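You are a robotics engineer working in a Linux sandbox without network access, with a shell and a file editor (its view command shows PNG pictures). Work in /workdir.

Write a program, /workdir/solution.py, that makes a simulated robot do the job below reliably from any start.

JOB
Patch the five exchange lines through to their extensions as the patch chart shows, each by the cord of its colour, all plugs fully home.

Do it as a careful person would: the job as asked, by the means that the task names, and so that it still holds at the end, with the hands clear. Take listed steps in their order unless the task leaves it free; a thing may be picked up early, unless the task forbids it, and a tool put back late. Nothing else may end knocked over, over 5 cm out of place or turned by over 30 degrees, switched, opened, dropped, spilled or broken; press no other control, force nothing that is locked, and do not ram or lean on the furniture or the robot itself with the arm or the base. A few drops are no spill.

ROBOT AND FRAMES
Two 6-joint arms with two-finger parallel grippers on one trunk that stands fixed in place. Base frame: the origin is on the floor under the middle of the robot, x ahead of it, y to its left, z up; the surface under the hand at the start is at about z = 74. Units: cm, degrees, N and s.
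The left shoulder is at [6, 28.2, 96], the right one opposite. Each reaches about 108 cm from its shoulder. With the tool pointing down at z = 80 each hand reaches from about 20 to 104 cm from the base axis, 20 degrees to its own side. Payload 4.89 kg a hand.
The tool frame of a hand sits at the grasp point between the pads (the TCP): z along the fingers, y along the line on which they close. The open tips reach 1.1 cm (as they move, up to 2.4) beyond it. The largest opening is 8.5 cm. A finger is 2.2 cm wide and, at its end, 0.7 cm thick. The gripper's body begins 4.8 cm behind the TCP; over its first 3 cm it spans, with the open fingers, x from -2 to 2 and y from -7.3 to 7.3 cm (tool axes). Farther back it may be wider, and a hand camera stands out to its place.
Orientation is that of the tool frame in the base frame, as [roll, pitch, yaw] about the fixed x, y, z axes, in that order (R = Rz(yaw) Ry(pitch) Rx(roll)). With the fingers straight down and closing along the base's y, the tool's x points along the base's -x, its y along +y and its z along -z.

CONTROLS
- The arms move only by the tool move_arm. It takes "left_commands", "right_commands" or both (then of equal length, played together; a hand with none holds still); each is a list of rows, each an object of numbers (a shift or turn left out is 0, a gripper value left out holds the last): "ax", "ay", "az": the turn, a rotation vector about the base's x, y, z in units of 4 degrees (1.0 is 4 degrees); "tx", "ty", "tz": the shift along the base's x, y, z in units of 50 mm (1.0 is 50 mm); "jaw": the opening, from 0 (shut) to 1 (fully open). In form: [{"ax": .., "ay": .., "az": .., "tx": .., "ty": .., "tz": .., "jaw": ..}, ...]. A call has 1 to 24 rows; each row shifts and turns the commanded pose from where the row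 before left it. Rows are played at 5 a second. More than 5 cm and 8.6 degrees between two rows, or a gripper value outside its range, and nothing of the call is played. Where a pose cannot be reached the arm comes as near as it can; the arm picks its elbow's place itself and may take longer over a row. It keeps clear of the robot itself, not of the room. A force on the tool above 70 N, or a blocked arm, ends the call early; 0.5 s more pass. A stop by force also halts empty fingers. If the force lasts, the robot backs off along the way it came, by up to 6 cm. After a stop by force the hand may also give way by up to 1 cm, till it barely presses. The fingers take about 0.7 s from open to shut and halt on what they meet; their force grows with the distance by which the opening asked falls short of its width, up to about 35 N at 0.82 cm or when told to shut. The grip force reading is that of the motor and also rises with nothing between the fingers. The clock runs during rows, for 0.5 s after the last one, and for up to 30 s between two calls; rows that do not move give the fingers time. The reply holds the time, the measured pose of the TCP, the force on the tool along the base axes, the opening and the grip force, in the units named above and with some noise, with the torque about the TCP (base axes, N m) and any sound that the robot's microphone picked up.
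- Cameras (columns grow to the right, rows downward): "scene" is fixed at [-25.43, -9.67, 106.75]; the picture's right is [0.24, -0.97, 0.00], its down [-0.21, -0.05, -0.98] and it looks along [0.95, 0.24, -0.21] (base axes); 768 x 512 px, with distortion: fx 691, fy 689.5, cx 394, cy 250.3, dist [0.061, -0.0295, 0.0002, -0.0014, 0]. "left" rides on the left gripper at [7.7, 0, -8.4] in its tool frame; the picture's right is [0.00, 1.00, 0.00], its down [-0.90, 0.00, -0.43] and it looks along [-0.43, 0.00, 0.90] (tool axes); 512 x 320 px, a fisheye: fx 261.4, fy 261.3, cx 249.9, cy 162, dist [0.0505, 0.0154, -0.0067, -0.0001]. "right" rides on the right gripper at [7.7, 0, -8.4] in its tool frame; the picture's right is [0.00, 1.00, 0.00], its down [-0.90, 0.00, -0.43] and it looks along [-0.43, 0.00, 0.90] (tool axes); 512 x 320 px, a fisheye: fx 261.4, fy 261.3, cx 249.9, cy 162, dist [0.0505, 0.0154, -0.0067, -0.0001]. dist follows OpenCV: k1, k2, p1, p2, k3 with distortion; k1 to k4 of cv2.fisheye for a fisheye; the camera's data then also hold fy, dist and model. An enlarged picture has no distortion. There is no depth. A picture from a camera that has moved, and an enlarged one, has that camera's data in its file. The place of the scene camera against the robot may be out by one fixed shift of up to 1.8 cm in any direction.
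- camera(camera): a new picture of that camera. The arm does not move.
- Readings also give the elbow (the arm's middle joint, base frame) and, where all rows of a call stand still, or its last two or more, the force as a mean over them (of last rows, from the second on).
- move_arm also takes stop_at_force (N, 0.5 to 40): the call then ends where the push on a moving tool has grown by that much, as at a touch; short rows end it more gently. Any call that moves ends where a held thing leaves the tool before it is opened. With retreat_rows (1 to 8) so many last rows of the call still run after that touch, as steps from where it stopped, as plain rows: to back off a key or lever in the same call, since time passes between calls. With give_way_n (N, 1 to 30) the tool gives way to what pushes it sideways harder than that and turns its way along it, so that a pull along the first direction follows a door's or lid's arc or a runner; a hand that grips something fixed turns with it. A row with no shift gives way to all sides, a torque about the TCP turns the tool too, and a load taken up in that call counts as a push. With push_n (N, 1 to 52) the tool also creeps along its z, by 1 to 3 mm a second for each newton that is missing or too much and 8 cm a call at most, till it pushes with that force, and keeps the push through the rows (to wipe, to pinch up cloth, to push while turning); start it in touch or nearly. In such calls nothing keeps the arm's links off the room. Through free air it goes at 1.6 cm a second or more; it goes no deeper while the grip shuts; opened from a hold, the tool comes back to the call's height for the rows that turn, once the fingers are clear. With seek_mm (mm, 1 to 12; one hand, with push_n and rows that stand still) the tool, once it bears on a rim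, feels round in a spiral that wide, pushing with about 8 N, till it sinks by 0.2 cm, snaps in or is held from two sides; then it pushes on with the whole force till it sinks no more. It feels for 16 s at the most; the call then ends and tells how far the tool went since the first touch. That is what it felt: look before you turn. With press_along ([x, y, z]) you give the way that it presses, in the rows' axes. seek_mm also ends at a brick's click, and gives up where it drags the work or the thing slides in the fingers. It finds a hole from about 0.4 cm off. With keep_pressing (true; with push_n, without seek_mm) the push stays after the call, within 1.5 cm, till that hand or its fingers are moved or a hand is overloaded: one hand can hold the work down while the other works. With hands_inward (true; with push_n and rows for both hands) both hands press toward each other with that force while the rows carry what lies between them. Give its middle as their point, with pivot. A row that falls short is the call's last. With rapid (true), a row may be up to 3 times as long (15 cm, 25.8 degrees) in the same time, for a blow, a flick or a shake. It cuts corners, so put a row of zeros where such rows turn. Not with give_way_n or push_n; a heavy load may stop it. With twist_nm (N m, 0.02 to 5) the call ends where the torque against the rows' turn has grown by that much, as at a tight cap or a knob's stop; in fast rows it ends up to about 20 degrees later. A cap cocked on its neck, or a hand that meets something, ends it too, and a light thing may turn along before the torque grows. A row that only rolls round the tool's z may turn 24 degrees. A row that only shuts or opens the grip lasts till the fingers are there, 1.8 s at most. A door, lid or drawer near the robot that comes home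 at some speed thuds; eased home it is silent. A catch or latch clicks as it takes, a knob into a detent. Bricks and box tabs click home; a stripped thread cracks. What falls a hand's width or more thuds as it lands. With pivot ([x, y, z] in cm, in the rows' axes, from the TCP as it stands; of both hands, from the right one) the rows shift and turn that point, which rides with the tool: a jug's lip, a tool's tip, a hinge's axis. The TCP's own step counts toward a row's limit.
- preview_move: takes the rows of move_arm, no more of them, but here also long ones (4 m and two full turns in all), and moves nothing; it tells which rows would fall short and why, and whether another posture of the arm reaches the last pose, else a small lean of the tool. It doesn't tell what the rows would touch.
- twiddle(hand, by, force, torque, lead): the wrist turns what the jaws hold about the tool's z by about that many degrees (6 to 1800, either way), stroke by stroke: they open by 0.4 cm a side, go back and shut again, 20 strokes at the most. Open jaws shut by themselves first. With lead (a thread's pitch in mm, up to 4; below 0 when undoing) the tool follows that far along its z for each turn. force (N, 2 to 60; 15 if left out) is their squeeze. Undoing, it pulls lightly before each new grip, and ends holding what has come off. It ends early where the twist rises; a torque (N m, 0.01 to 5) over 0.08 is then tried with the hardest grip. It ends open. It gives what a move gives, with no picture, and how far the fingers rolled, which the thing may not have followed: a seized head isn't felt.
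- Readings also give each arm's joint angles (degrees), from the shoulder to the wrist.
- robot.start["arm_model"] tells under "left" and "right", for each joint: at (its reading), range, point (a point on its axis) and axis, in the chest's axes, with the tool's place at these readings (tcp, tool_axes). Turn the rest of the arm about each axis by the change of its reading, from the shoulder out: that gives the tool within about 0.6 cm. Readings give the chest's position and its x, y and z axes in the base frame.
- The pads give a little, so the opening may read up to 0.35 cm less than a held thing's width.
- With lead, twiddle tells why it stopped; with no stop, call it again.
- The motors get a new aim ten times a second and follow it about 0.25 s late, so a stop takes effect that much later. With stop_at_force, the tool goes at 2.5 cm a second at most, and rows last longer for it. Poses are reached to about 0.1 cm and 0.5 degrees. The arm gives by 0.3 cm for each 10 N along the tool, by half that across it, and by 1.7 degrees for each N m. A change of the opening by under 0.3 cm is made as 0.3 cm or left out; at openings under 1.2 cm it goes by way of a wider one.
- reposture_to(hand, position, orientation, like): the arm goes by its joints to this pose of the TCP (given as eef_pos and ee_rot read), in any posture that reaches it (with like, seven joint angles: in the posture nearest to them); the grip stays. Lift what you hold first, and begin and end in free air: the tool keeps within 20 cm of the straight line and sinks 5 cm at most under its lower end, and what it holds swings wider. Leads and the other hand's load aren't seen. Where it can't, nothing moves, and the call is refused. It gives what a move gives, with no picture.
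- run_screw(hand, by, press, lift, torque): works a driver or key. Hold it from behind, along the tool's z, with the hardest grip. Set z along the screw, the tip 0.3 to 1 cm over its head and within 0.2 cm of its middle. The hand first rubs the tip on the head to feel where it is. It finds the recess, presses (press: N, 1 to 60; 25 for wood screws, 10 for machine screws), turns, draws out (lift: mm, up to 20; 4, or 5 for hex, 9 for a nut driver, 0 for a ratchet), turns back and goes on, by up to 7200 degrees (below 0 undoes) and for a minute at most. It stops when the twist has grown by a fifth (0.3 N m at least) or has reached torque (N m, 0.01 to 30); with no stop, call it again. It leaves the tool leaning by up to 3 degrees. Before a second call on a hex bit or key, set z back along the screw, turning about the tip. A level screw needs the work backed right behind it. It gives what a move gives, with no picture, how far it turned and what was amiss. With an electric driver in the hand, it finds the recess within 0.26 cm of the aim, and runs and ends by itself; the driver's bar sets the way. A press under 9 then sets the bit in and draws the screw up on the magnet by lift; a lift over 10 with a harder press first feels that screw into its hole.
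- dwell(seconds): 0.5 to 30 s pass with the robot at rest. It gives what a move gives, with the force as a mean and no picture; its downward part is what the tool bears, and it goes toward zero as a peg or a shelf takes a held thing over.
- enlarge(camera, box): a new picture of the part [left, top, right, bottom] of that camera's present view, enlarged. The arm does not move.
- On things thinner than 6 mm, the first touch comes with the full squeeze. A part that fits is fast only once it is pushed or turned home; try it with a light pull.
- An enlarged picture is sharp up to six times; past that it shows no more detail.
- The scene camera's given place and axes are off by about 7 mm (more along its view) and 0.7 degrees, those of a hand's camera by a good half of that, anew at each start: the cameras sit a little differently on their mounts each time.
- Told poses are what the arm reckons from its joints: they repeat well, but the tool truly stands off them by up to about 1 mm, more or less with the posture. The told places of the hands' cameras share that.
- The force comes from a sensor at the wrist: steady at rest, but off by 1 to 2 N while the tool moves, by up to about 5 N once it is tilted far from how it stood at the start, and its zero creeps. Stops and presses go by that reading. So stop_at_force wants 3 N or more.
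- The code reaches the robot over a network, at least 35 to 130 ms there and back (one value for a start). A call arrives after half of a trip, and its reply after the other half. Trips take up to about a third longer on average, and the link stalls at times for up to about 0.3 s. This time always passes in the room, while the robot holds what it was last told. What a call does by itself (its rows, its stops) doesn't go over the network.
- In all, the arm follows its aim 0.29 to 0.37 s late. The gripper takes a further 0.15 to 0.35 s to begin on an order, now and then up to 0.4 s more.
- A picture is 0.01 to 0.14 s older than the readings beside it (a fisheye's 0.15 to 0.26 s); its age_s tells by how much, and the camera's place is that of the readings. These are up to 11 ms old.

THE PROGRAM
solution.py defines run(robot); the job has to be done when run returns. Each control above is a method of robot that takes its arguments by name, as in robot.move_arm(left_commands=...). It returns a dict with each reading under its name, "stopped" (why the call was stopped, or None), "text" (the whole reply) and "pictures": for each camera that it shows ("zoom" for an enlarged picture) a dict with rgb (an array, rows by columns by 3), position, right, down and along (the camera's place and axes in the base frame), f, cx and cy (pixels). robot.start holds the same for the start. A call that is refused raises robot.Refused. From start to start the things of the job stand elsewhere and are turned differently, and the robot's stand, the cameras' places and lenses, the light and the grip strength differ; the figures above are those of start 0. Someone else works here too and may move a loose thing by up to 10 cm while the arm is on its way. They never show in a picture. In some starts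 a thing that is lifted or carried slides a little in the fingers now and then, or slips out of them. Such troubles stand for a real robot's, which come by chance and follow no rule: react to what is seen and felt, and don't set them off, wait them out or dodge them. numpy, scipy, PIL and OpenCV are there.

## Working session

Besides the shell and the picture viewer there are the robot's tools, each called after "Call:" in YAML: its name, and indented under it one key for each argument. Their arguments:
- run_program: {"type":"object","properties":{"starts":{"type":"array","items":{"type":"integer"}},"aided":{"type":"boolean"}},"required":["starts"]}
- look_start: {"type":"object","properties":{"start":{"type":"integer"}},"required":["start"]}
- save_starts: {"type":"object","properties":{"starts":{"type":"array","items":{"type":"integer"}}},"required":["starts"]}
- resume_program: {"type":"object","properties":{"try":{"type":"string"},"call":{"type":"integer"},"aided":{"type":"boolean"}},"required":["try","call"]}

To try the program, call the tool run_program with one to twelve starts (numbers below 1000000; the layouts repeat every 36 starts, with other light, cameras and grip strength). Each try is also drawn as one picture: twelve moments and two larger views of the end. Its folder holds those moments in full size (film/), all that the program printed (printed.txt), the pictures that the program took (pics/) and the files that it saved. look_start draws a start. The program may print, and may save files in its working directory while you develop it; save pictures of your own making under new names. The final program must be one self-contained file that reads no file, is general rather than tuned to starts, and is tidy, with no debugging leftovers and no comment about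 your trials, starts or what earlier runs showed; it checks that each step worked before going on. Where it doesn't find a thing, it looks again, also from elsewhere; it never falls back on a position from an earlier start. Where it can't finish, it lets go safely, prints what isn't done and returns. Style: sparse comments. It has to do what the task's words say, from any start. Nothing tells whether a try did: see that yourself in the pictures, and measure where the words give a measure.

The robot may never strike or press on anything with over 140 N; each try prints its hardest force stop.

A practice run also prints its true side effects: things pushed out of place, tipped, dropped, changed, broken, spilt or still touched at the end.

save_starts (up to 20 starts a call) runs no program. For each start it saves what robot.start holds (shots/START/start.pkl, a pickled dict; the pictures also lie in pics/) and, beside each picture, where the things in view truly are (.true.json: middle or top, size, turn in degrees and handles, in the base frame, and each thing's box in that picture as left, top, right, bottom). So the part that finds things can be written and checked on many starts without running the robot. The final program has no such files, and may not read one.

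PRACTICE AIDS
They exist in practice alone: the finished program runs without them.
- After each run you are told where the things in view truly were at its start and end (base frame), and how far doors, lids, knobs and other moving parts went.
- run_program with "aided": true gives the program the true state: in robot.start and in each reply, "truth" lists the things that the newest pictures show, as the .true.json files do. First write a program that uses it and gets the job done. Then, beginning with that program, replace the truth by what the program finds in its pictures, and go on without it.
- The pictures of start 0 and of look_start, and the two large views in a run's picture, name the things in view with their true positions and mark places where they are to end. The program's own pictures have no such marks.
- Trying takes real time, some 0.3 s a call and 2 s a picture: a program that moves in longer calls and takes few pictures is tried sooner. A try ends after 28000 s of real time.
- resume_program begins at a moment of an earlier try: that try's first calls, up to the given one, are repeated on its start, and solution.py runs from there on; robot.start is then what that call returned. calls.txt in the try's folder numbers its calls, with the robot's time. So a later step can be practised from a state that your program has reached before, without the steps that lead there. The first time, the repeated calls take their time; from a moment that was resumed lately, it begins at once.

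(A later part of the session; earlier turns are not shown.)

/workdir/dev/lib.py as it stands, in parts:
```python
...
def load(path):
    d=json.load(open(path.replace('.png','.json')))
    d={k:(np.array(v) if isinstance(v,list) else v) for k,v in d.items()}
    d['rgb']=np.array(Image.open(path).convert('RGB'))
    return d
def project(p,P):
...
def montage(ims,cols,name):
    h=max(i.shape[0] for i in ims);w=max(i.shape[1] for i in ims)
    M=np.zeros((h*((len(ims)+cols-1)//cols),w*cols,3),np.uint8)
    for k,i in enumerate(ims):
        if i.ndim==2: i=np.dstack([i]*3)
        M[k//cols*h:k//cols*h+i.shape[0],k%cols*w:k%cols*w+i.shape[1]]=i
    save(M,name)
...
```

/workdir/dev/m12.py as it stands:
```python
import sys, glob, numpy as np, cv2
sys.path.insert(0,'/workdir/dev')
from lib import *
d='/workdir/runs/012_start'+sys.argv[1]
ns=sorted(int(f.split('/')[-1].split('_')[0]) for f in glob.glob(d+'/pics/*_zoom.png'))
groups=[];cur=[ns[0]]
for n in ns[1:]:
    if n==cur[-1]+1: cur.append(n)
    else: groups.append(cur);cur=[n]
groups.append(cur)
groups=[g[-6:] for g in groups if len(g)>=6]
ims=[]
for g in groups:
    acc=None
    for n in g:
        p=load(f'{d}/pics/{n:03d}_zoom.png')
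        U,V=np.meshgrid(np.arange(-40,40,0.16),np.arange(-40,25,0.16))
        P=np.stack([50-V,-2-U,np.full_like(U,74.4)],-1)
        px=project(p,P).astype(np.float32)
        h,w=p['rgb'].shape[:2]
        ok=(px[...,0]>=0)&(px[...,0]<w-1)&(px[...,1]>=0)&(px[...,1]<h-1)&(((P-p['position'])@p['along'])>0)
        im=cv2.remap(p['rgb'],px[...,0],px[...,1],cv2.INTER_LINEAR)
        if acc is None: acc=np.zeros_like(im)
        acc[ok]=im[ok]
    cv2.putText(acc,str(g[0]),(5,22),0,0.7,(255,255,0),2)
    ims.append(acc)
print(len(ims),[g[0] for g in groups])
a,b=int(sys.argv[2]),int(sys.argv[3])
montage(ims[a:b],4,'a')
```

View /workdir/view/a.png

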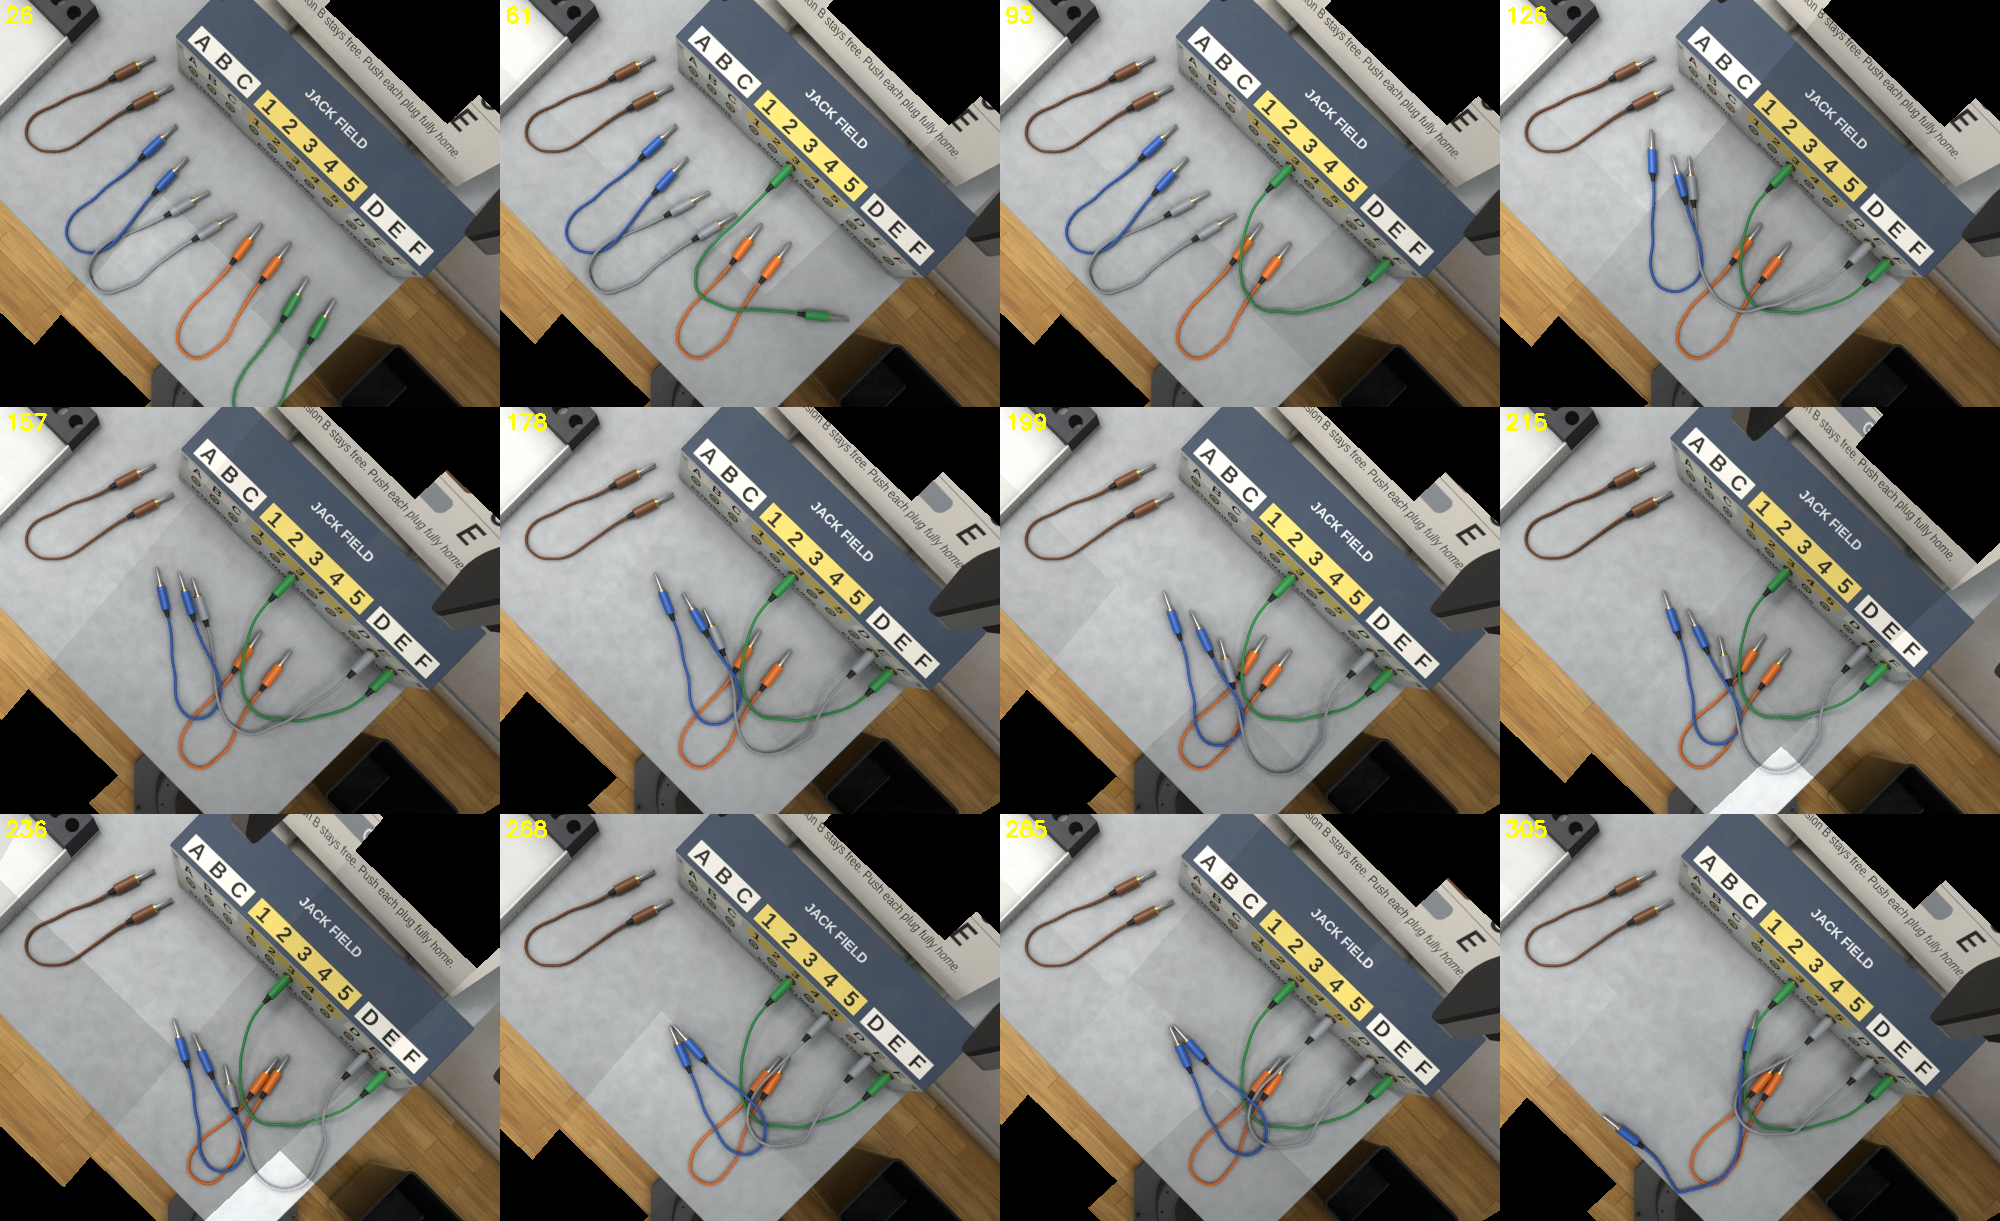

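View /workdir/runs/012_start2530/film.png

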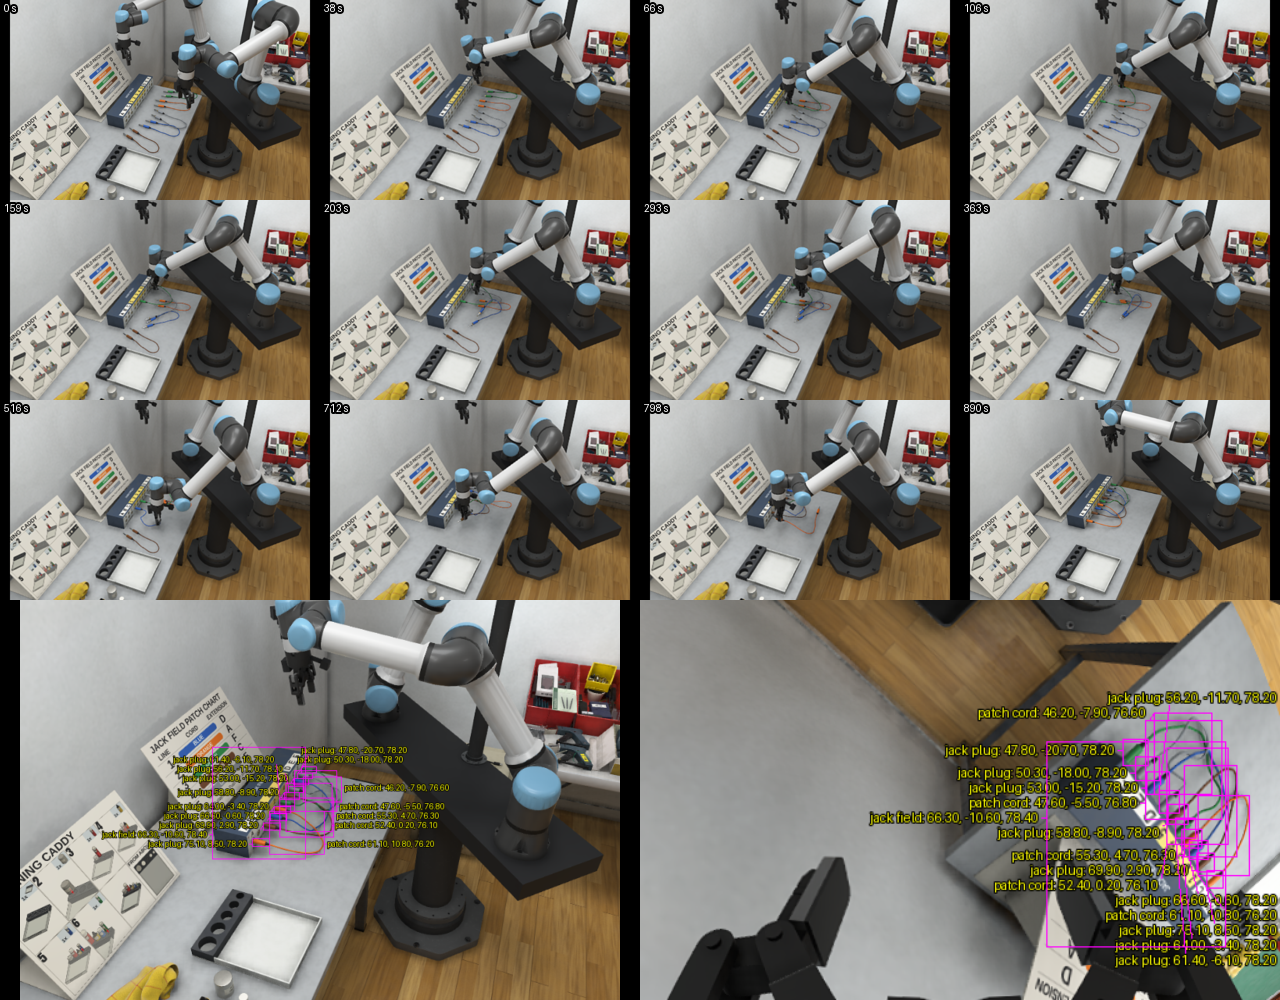

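```bash
cd /workdir && python dev/m12.py 2530 12 22 && cp view/a.png view/b.png && cat > dev/e12.py <<'EOF'
import sys, glob, numpy as np, cv2
sys.path.insert(0,'/workdir/dev')
from lib import *
F={68:(69.3,-3.7),105:(69.6,-5.0),142:(67.4,-6.8),179:(67.6,-9.4),360:(70.3,-2.8),721:(69.1,-7.1),1084:(70.7,-5.9),1445:(71.8,-4.5),1807:(70.6,-9.2),2169:(72.5,-8.5),2530:(66.3,-10.6),2902:(70.7,-5.9)}
ims=[]
for s,c in F.items():
    d=f'/workdir/runs/012_start{s}'
    ns=sorted(int(f.split('/')[-1].split('_')[0]) for f in glob.glob(d+'/pics/*_zoom.png'))
    groups=[];cur=[ns[0]]
    for n in ns[1:]:
        if n==cur[-1]+1: cur.append(n)
        else: groups.append(cur);cur=[n]
    groups.append(cur)
    g=[g[-6:] for g in groups if len(g)>=6][-1]
    acc=None
    r=np.array([-0.72,-0.69]);o=np.array([-0.69,0.72])
    for n in g:
        p=load(f'{d}/pics/{n:03d}_zoom.png')
        U,V=np.meshgrid(np.arange(-27,27,0.085),np.arange(-3,27,0.085))
        P=np.concatenate([np.array(c)+U[...,None]*r+V[...,None]*o,np.full(U.shape+(1,),78.2)],-1)
        px=project(p,P).astype(np.float32)
        h,w=p['rgb'].shape[:2]
        ok=(px[...,0]>=0)&(px[...,0]<w-1)&(px[...,1]>=0)&(px[...,1]<h-1)&(((P-p['position'])@p['along'])>0)
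        im=cv2.remap(p['rgb'],px[...,0],px[...,1],cv2.INTER_LINEAR)
        if acc is None: acc=np.zeros_like(im)
        acc[ok]=im[ok]
    cv2.putText(acc,str(s),(5,340),0,0.7,(255,255,0),2)
    ims.append(acc)
montage(ims,3,'a')
EOF
python dev/e12.py
```

```text
22 [26, 61, 93, 126, 157, 178, 199, 215, 236, 268, 285, 305, 333, 353, 373, 393, 426, 458, 486, 506, 536, 569]
```

View /workdir/view/b.png

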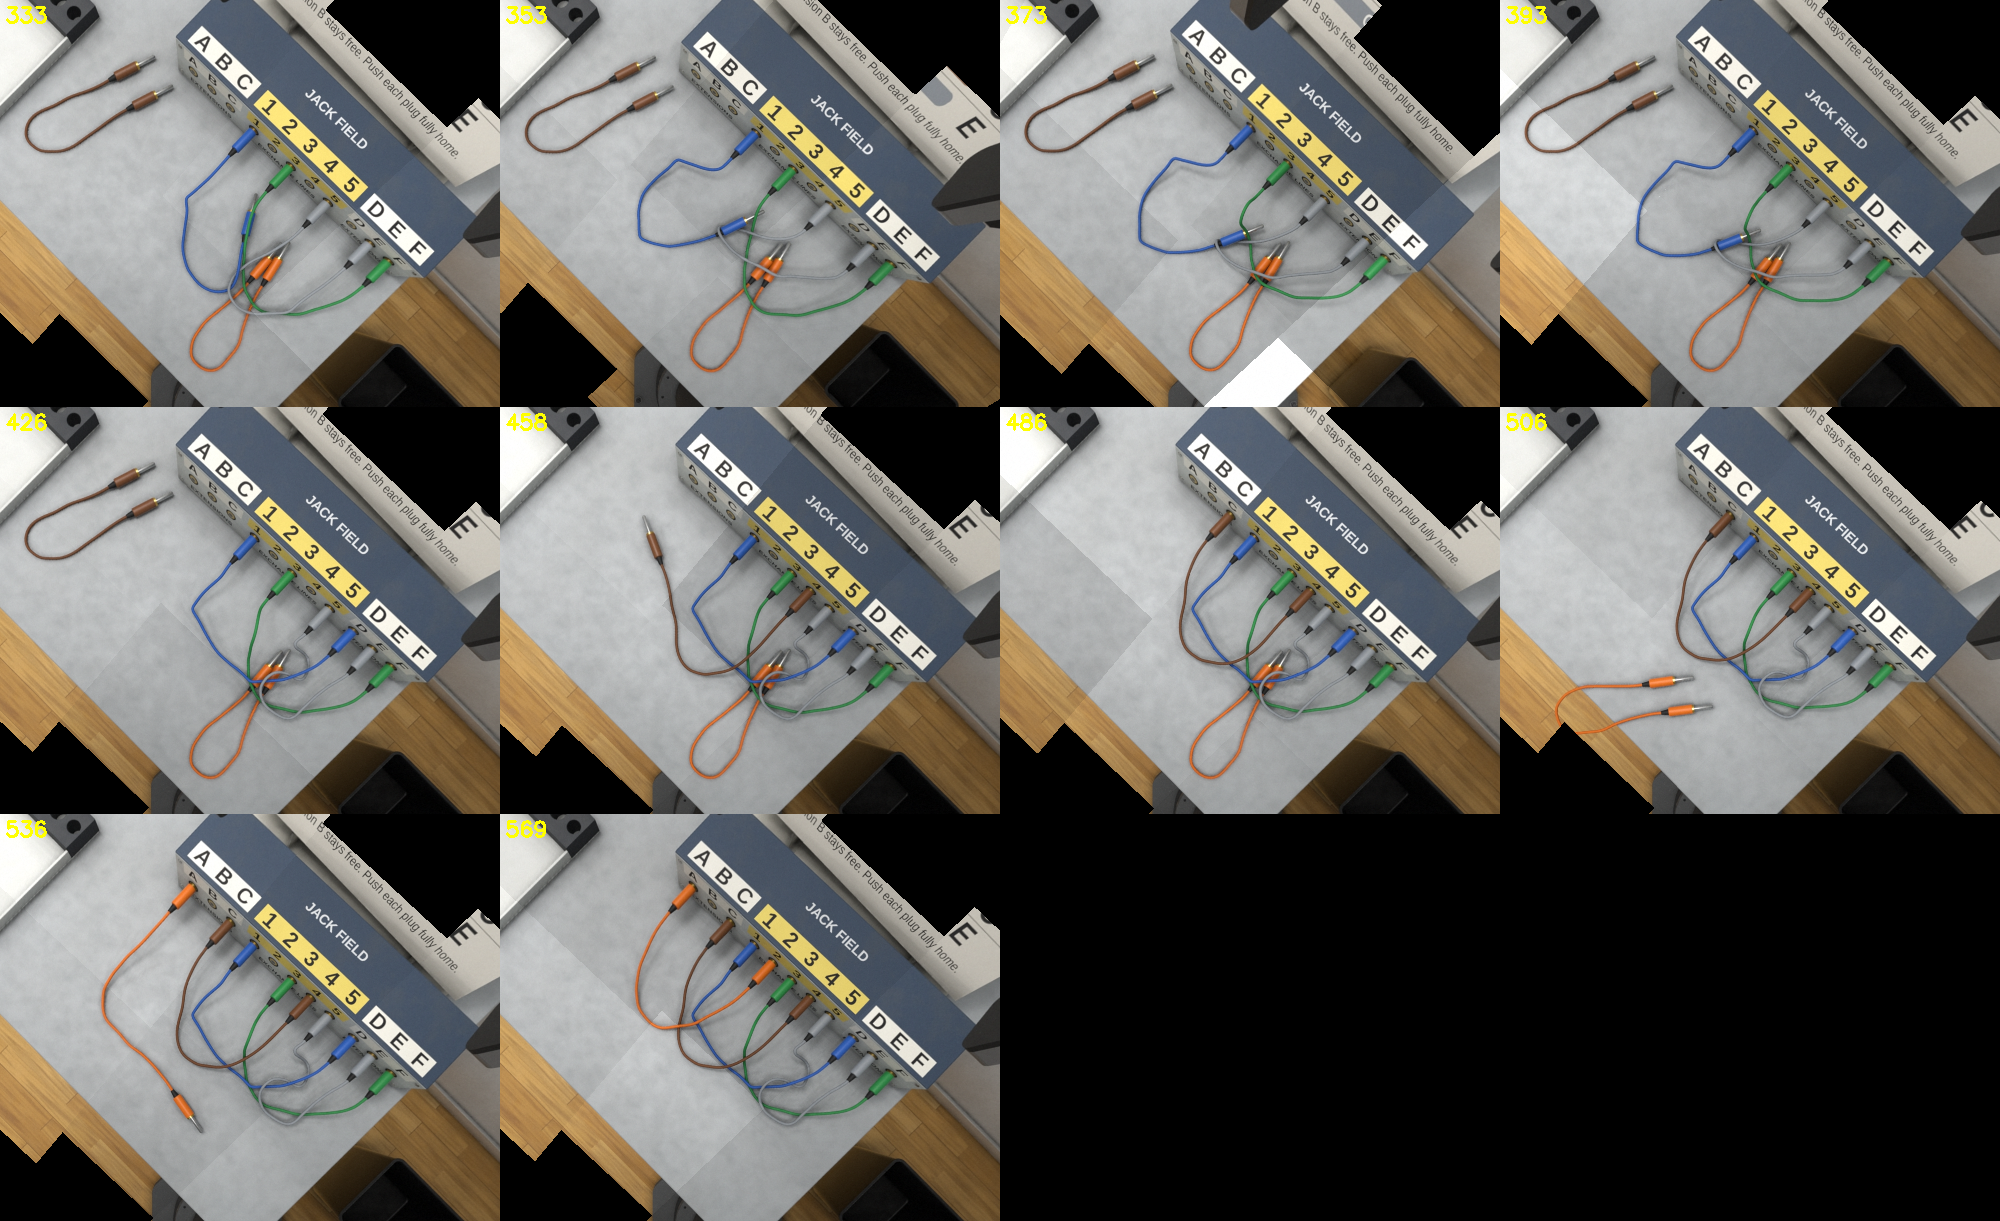

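View /workdir/view/a.png

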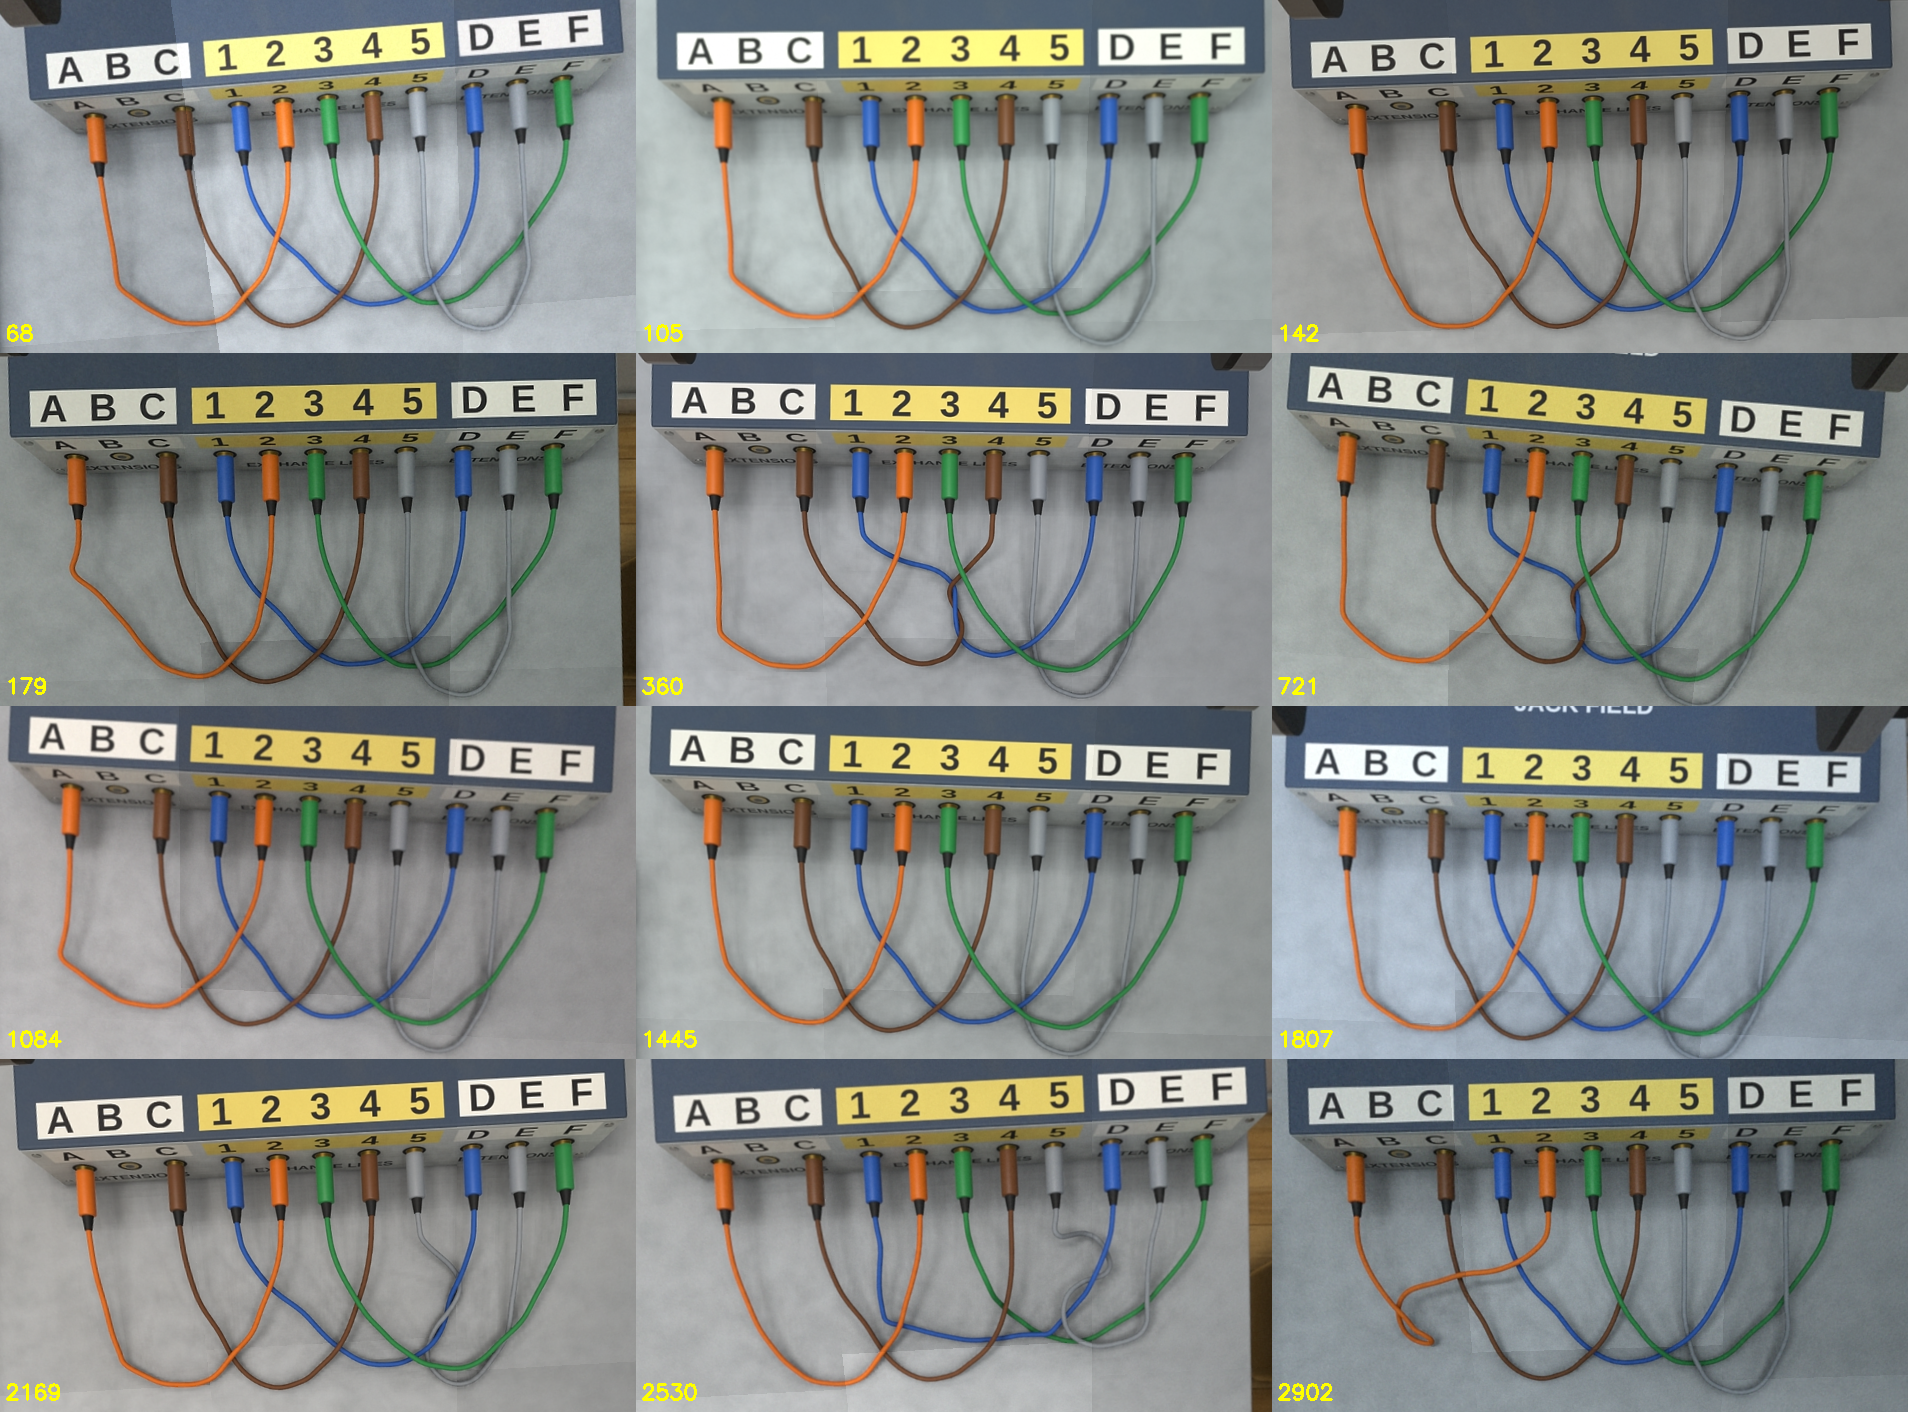

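```bash
cd /workdir && cat > dev/c12.py <<'EOF'
import sys, glob, numpy as np, cv2
sys.path.insert(0,'/workdir/dev')
from lib import *
ims=[]
for s in (68,105,142,179,360,721,1084,1445,1807,2169,2530,2902):
    d=f'/workdir/runs/012_start{s}'
    fs=sorted(glob.glob(d+'/pics/*_zoom.png'))[:7]
    ps=[load(f) for f in fs]
    p=max(ps,key=lambda p:p['along'][2])
    im=cv2.resize(p['rgb'],(480,int(480*p['rgb'].shape[0]/p['rgb'].shape[1])))
    cv2.putText(im,str(s),(5,20),0,0.7,(255,0,0),2)
    ims.append(im)
montage(ims,4,'a')
EOF
python dev/c12.py; for s in 68 105 142 179 360 721 1084 1445 1807 2169 2530 2902; do echo $s $(md5sum < runs/012_start$s/solution.py | cut -c1-8) $(cat runs/012_start$s/printed.txt) $(tail -1 runs/012_start$s/calls.txt); done; md5sum solution.py; python -m py_compile solution.py && echo compiles; grep -nE "open\(|truth|pickle|imread|imwrite|np\.load" solution.py
```

```text
68 1a05704f All five lines are patched. 337 588.4 s move_arm
105 1a05704f All five lines are patched. 336 573.2 s move_arm
142 1a05704f All five lines are patched. 337 578.8 s move_arm
179 1a05704f All five lines are patched. 360 608.8 s move_arm
360 1a05704f All five lines are patched. 339 579.1 s move_arm
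721 1a05704f All five lines are patched. 337 575.6 s move_arm
1084 1a05704f All five lines are patched. 340 569.8 s move_arm
1445 1a05704f All five lines are patched. 343 610.8 s move_arm
1807 1a05704f All five lines are patched. 349 597.2 s move_arm
2169 1a05704f All five lines are patched. 341 579.6 s move_arm
2530 1a05704f All five lines are patched. 537 889.7 s move_arm
2902 1a05704f All five lines are patched. 366 640.6 s move_arm
1a05704f640027bedc02e433cc36ce66  solution.py
compiles
```

View /workdir/view/a.png

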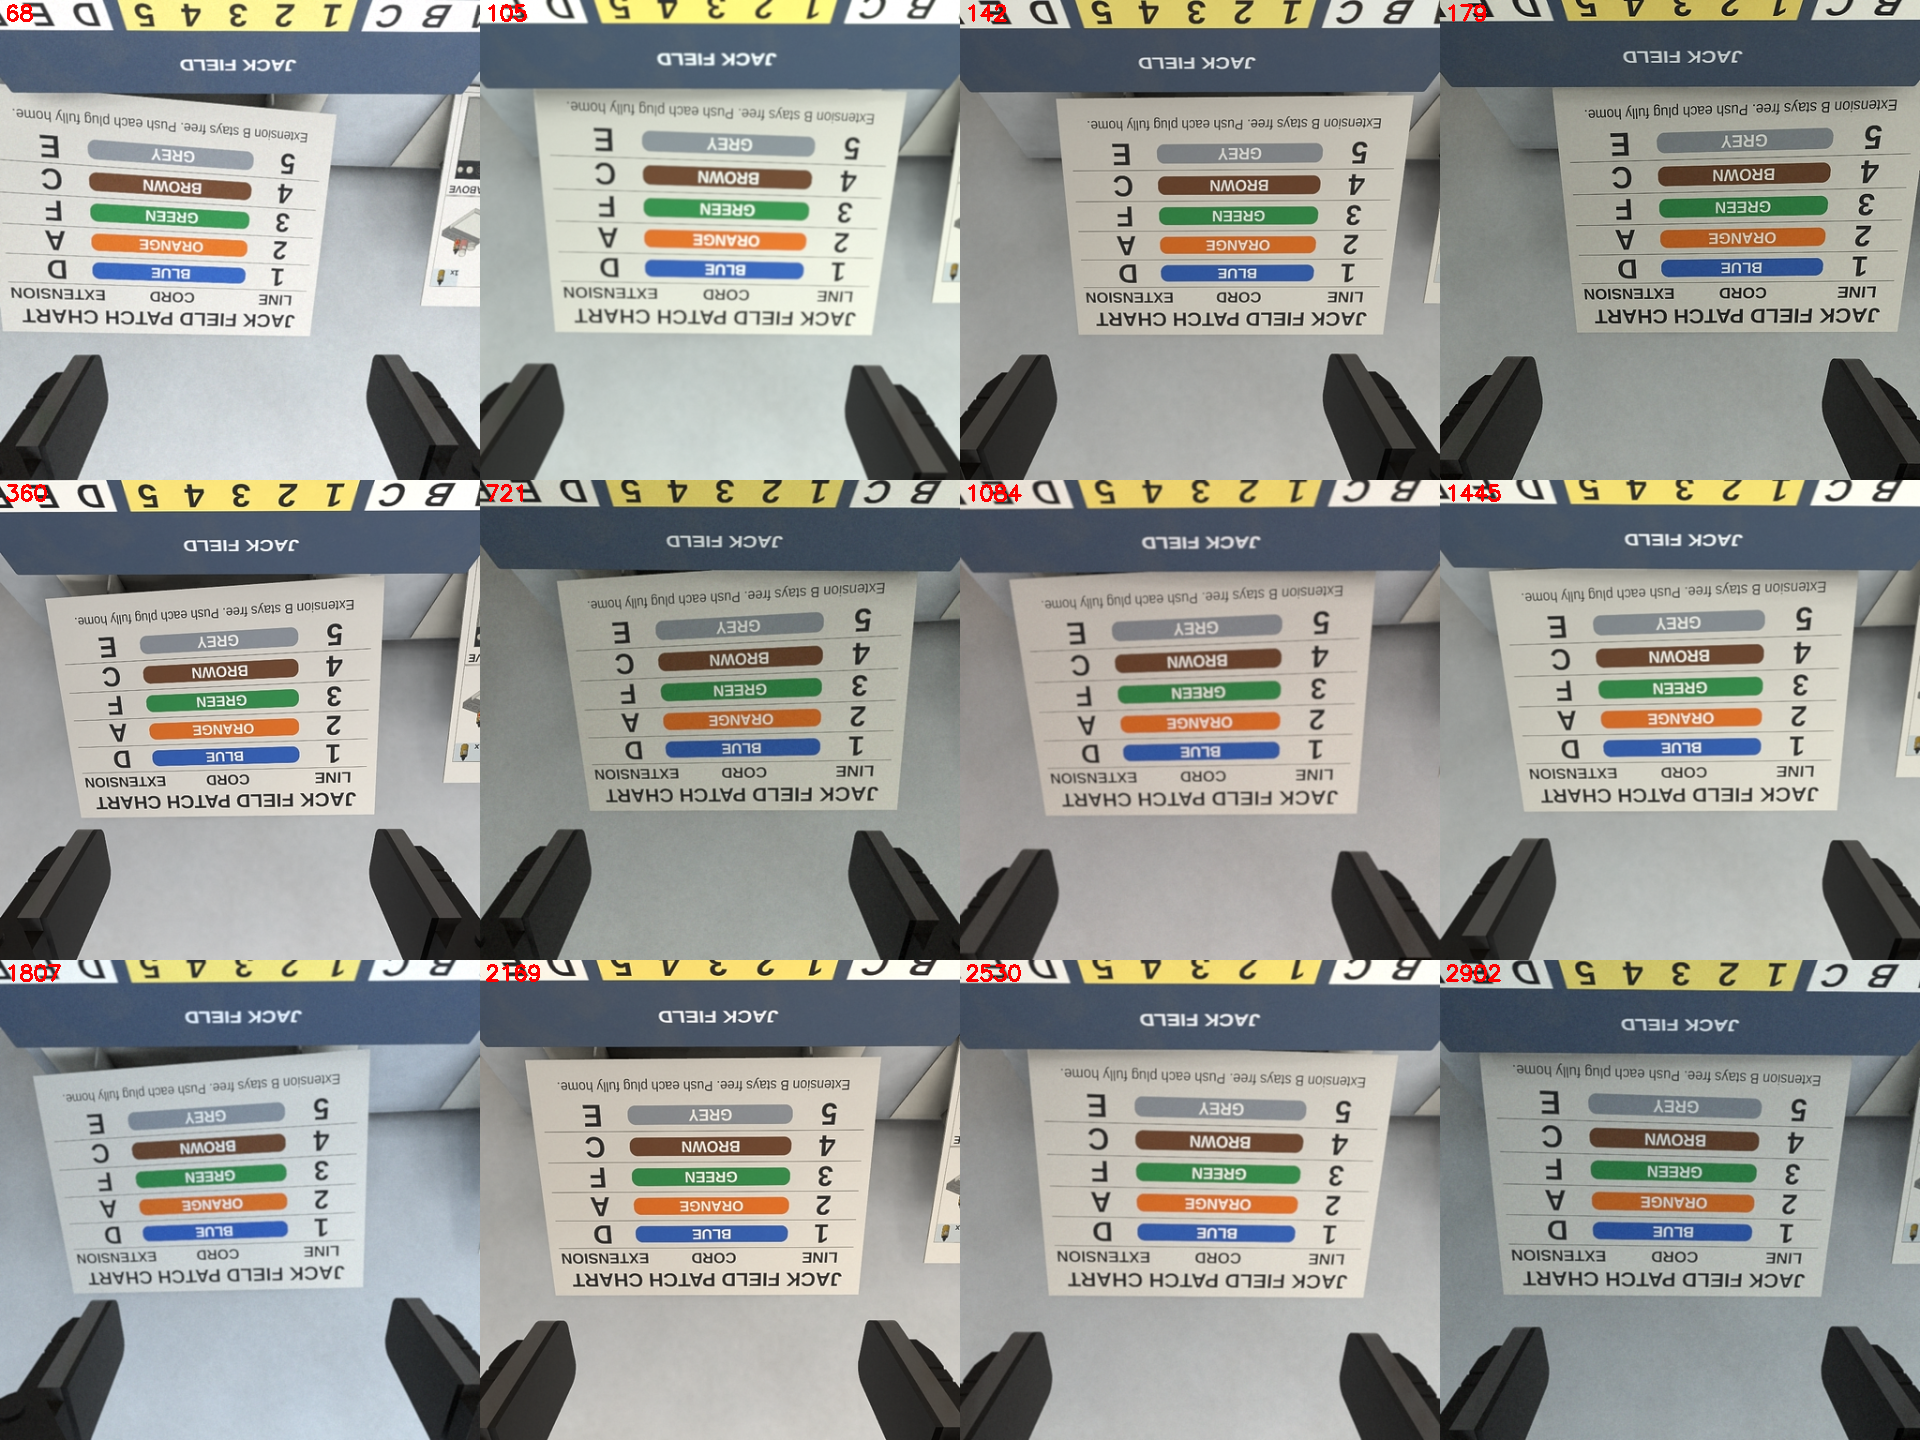

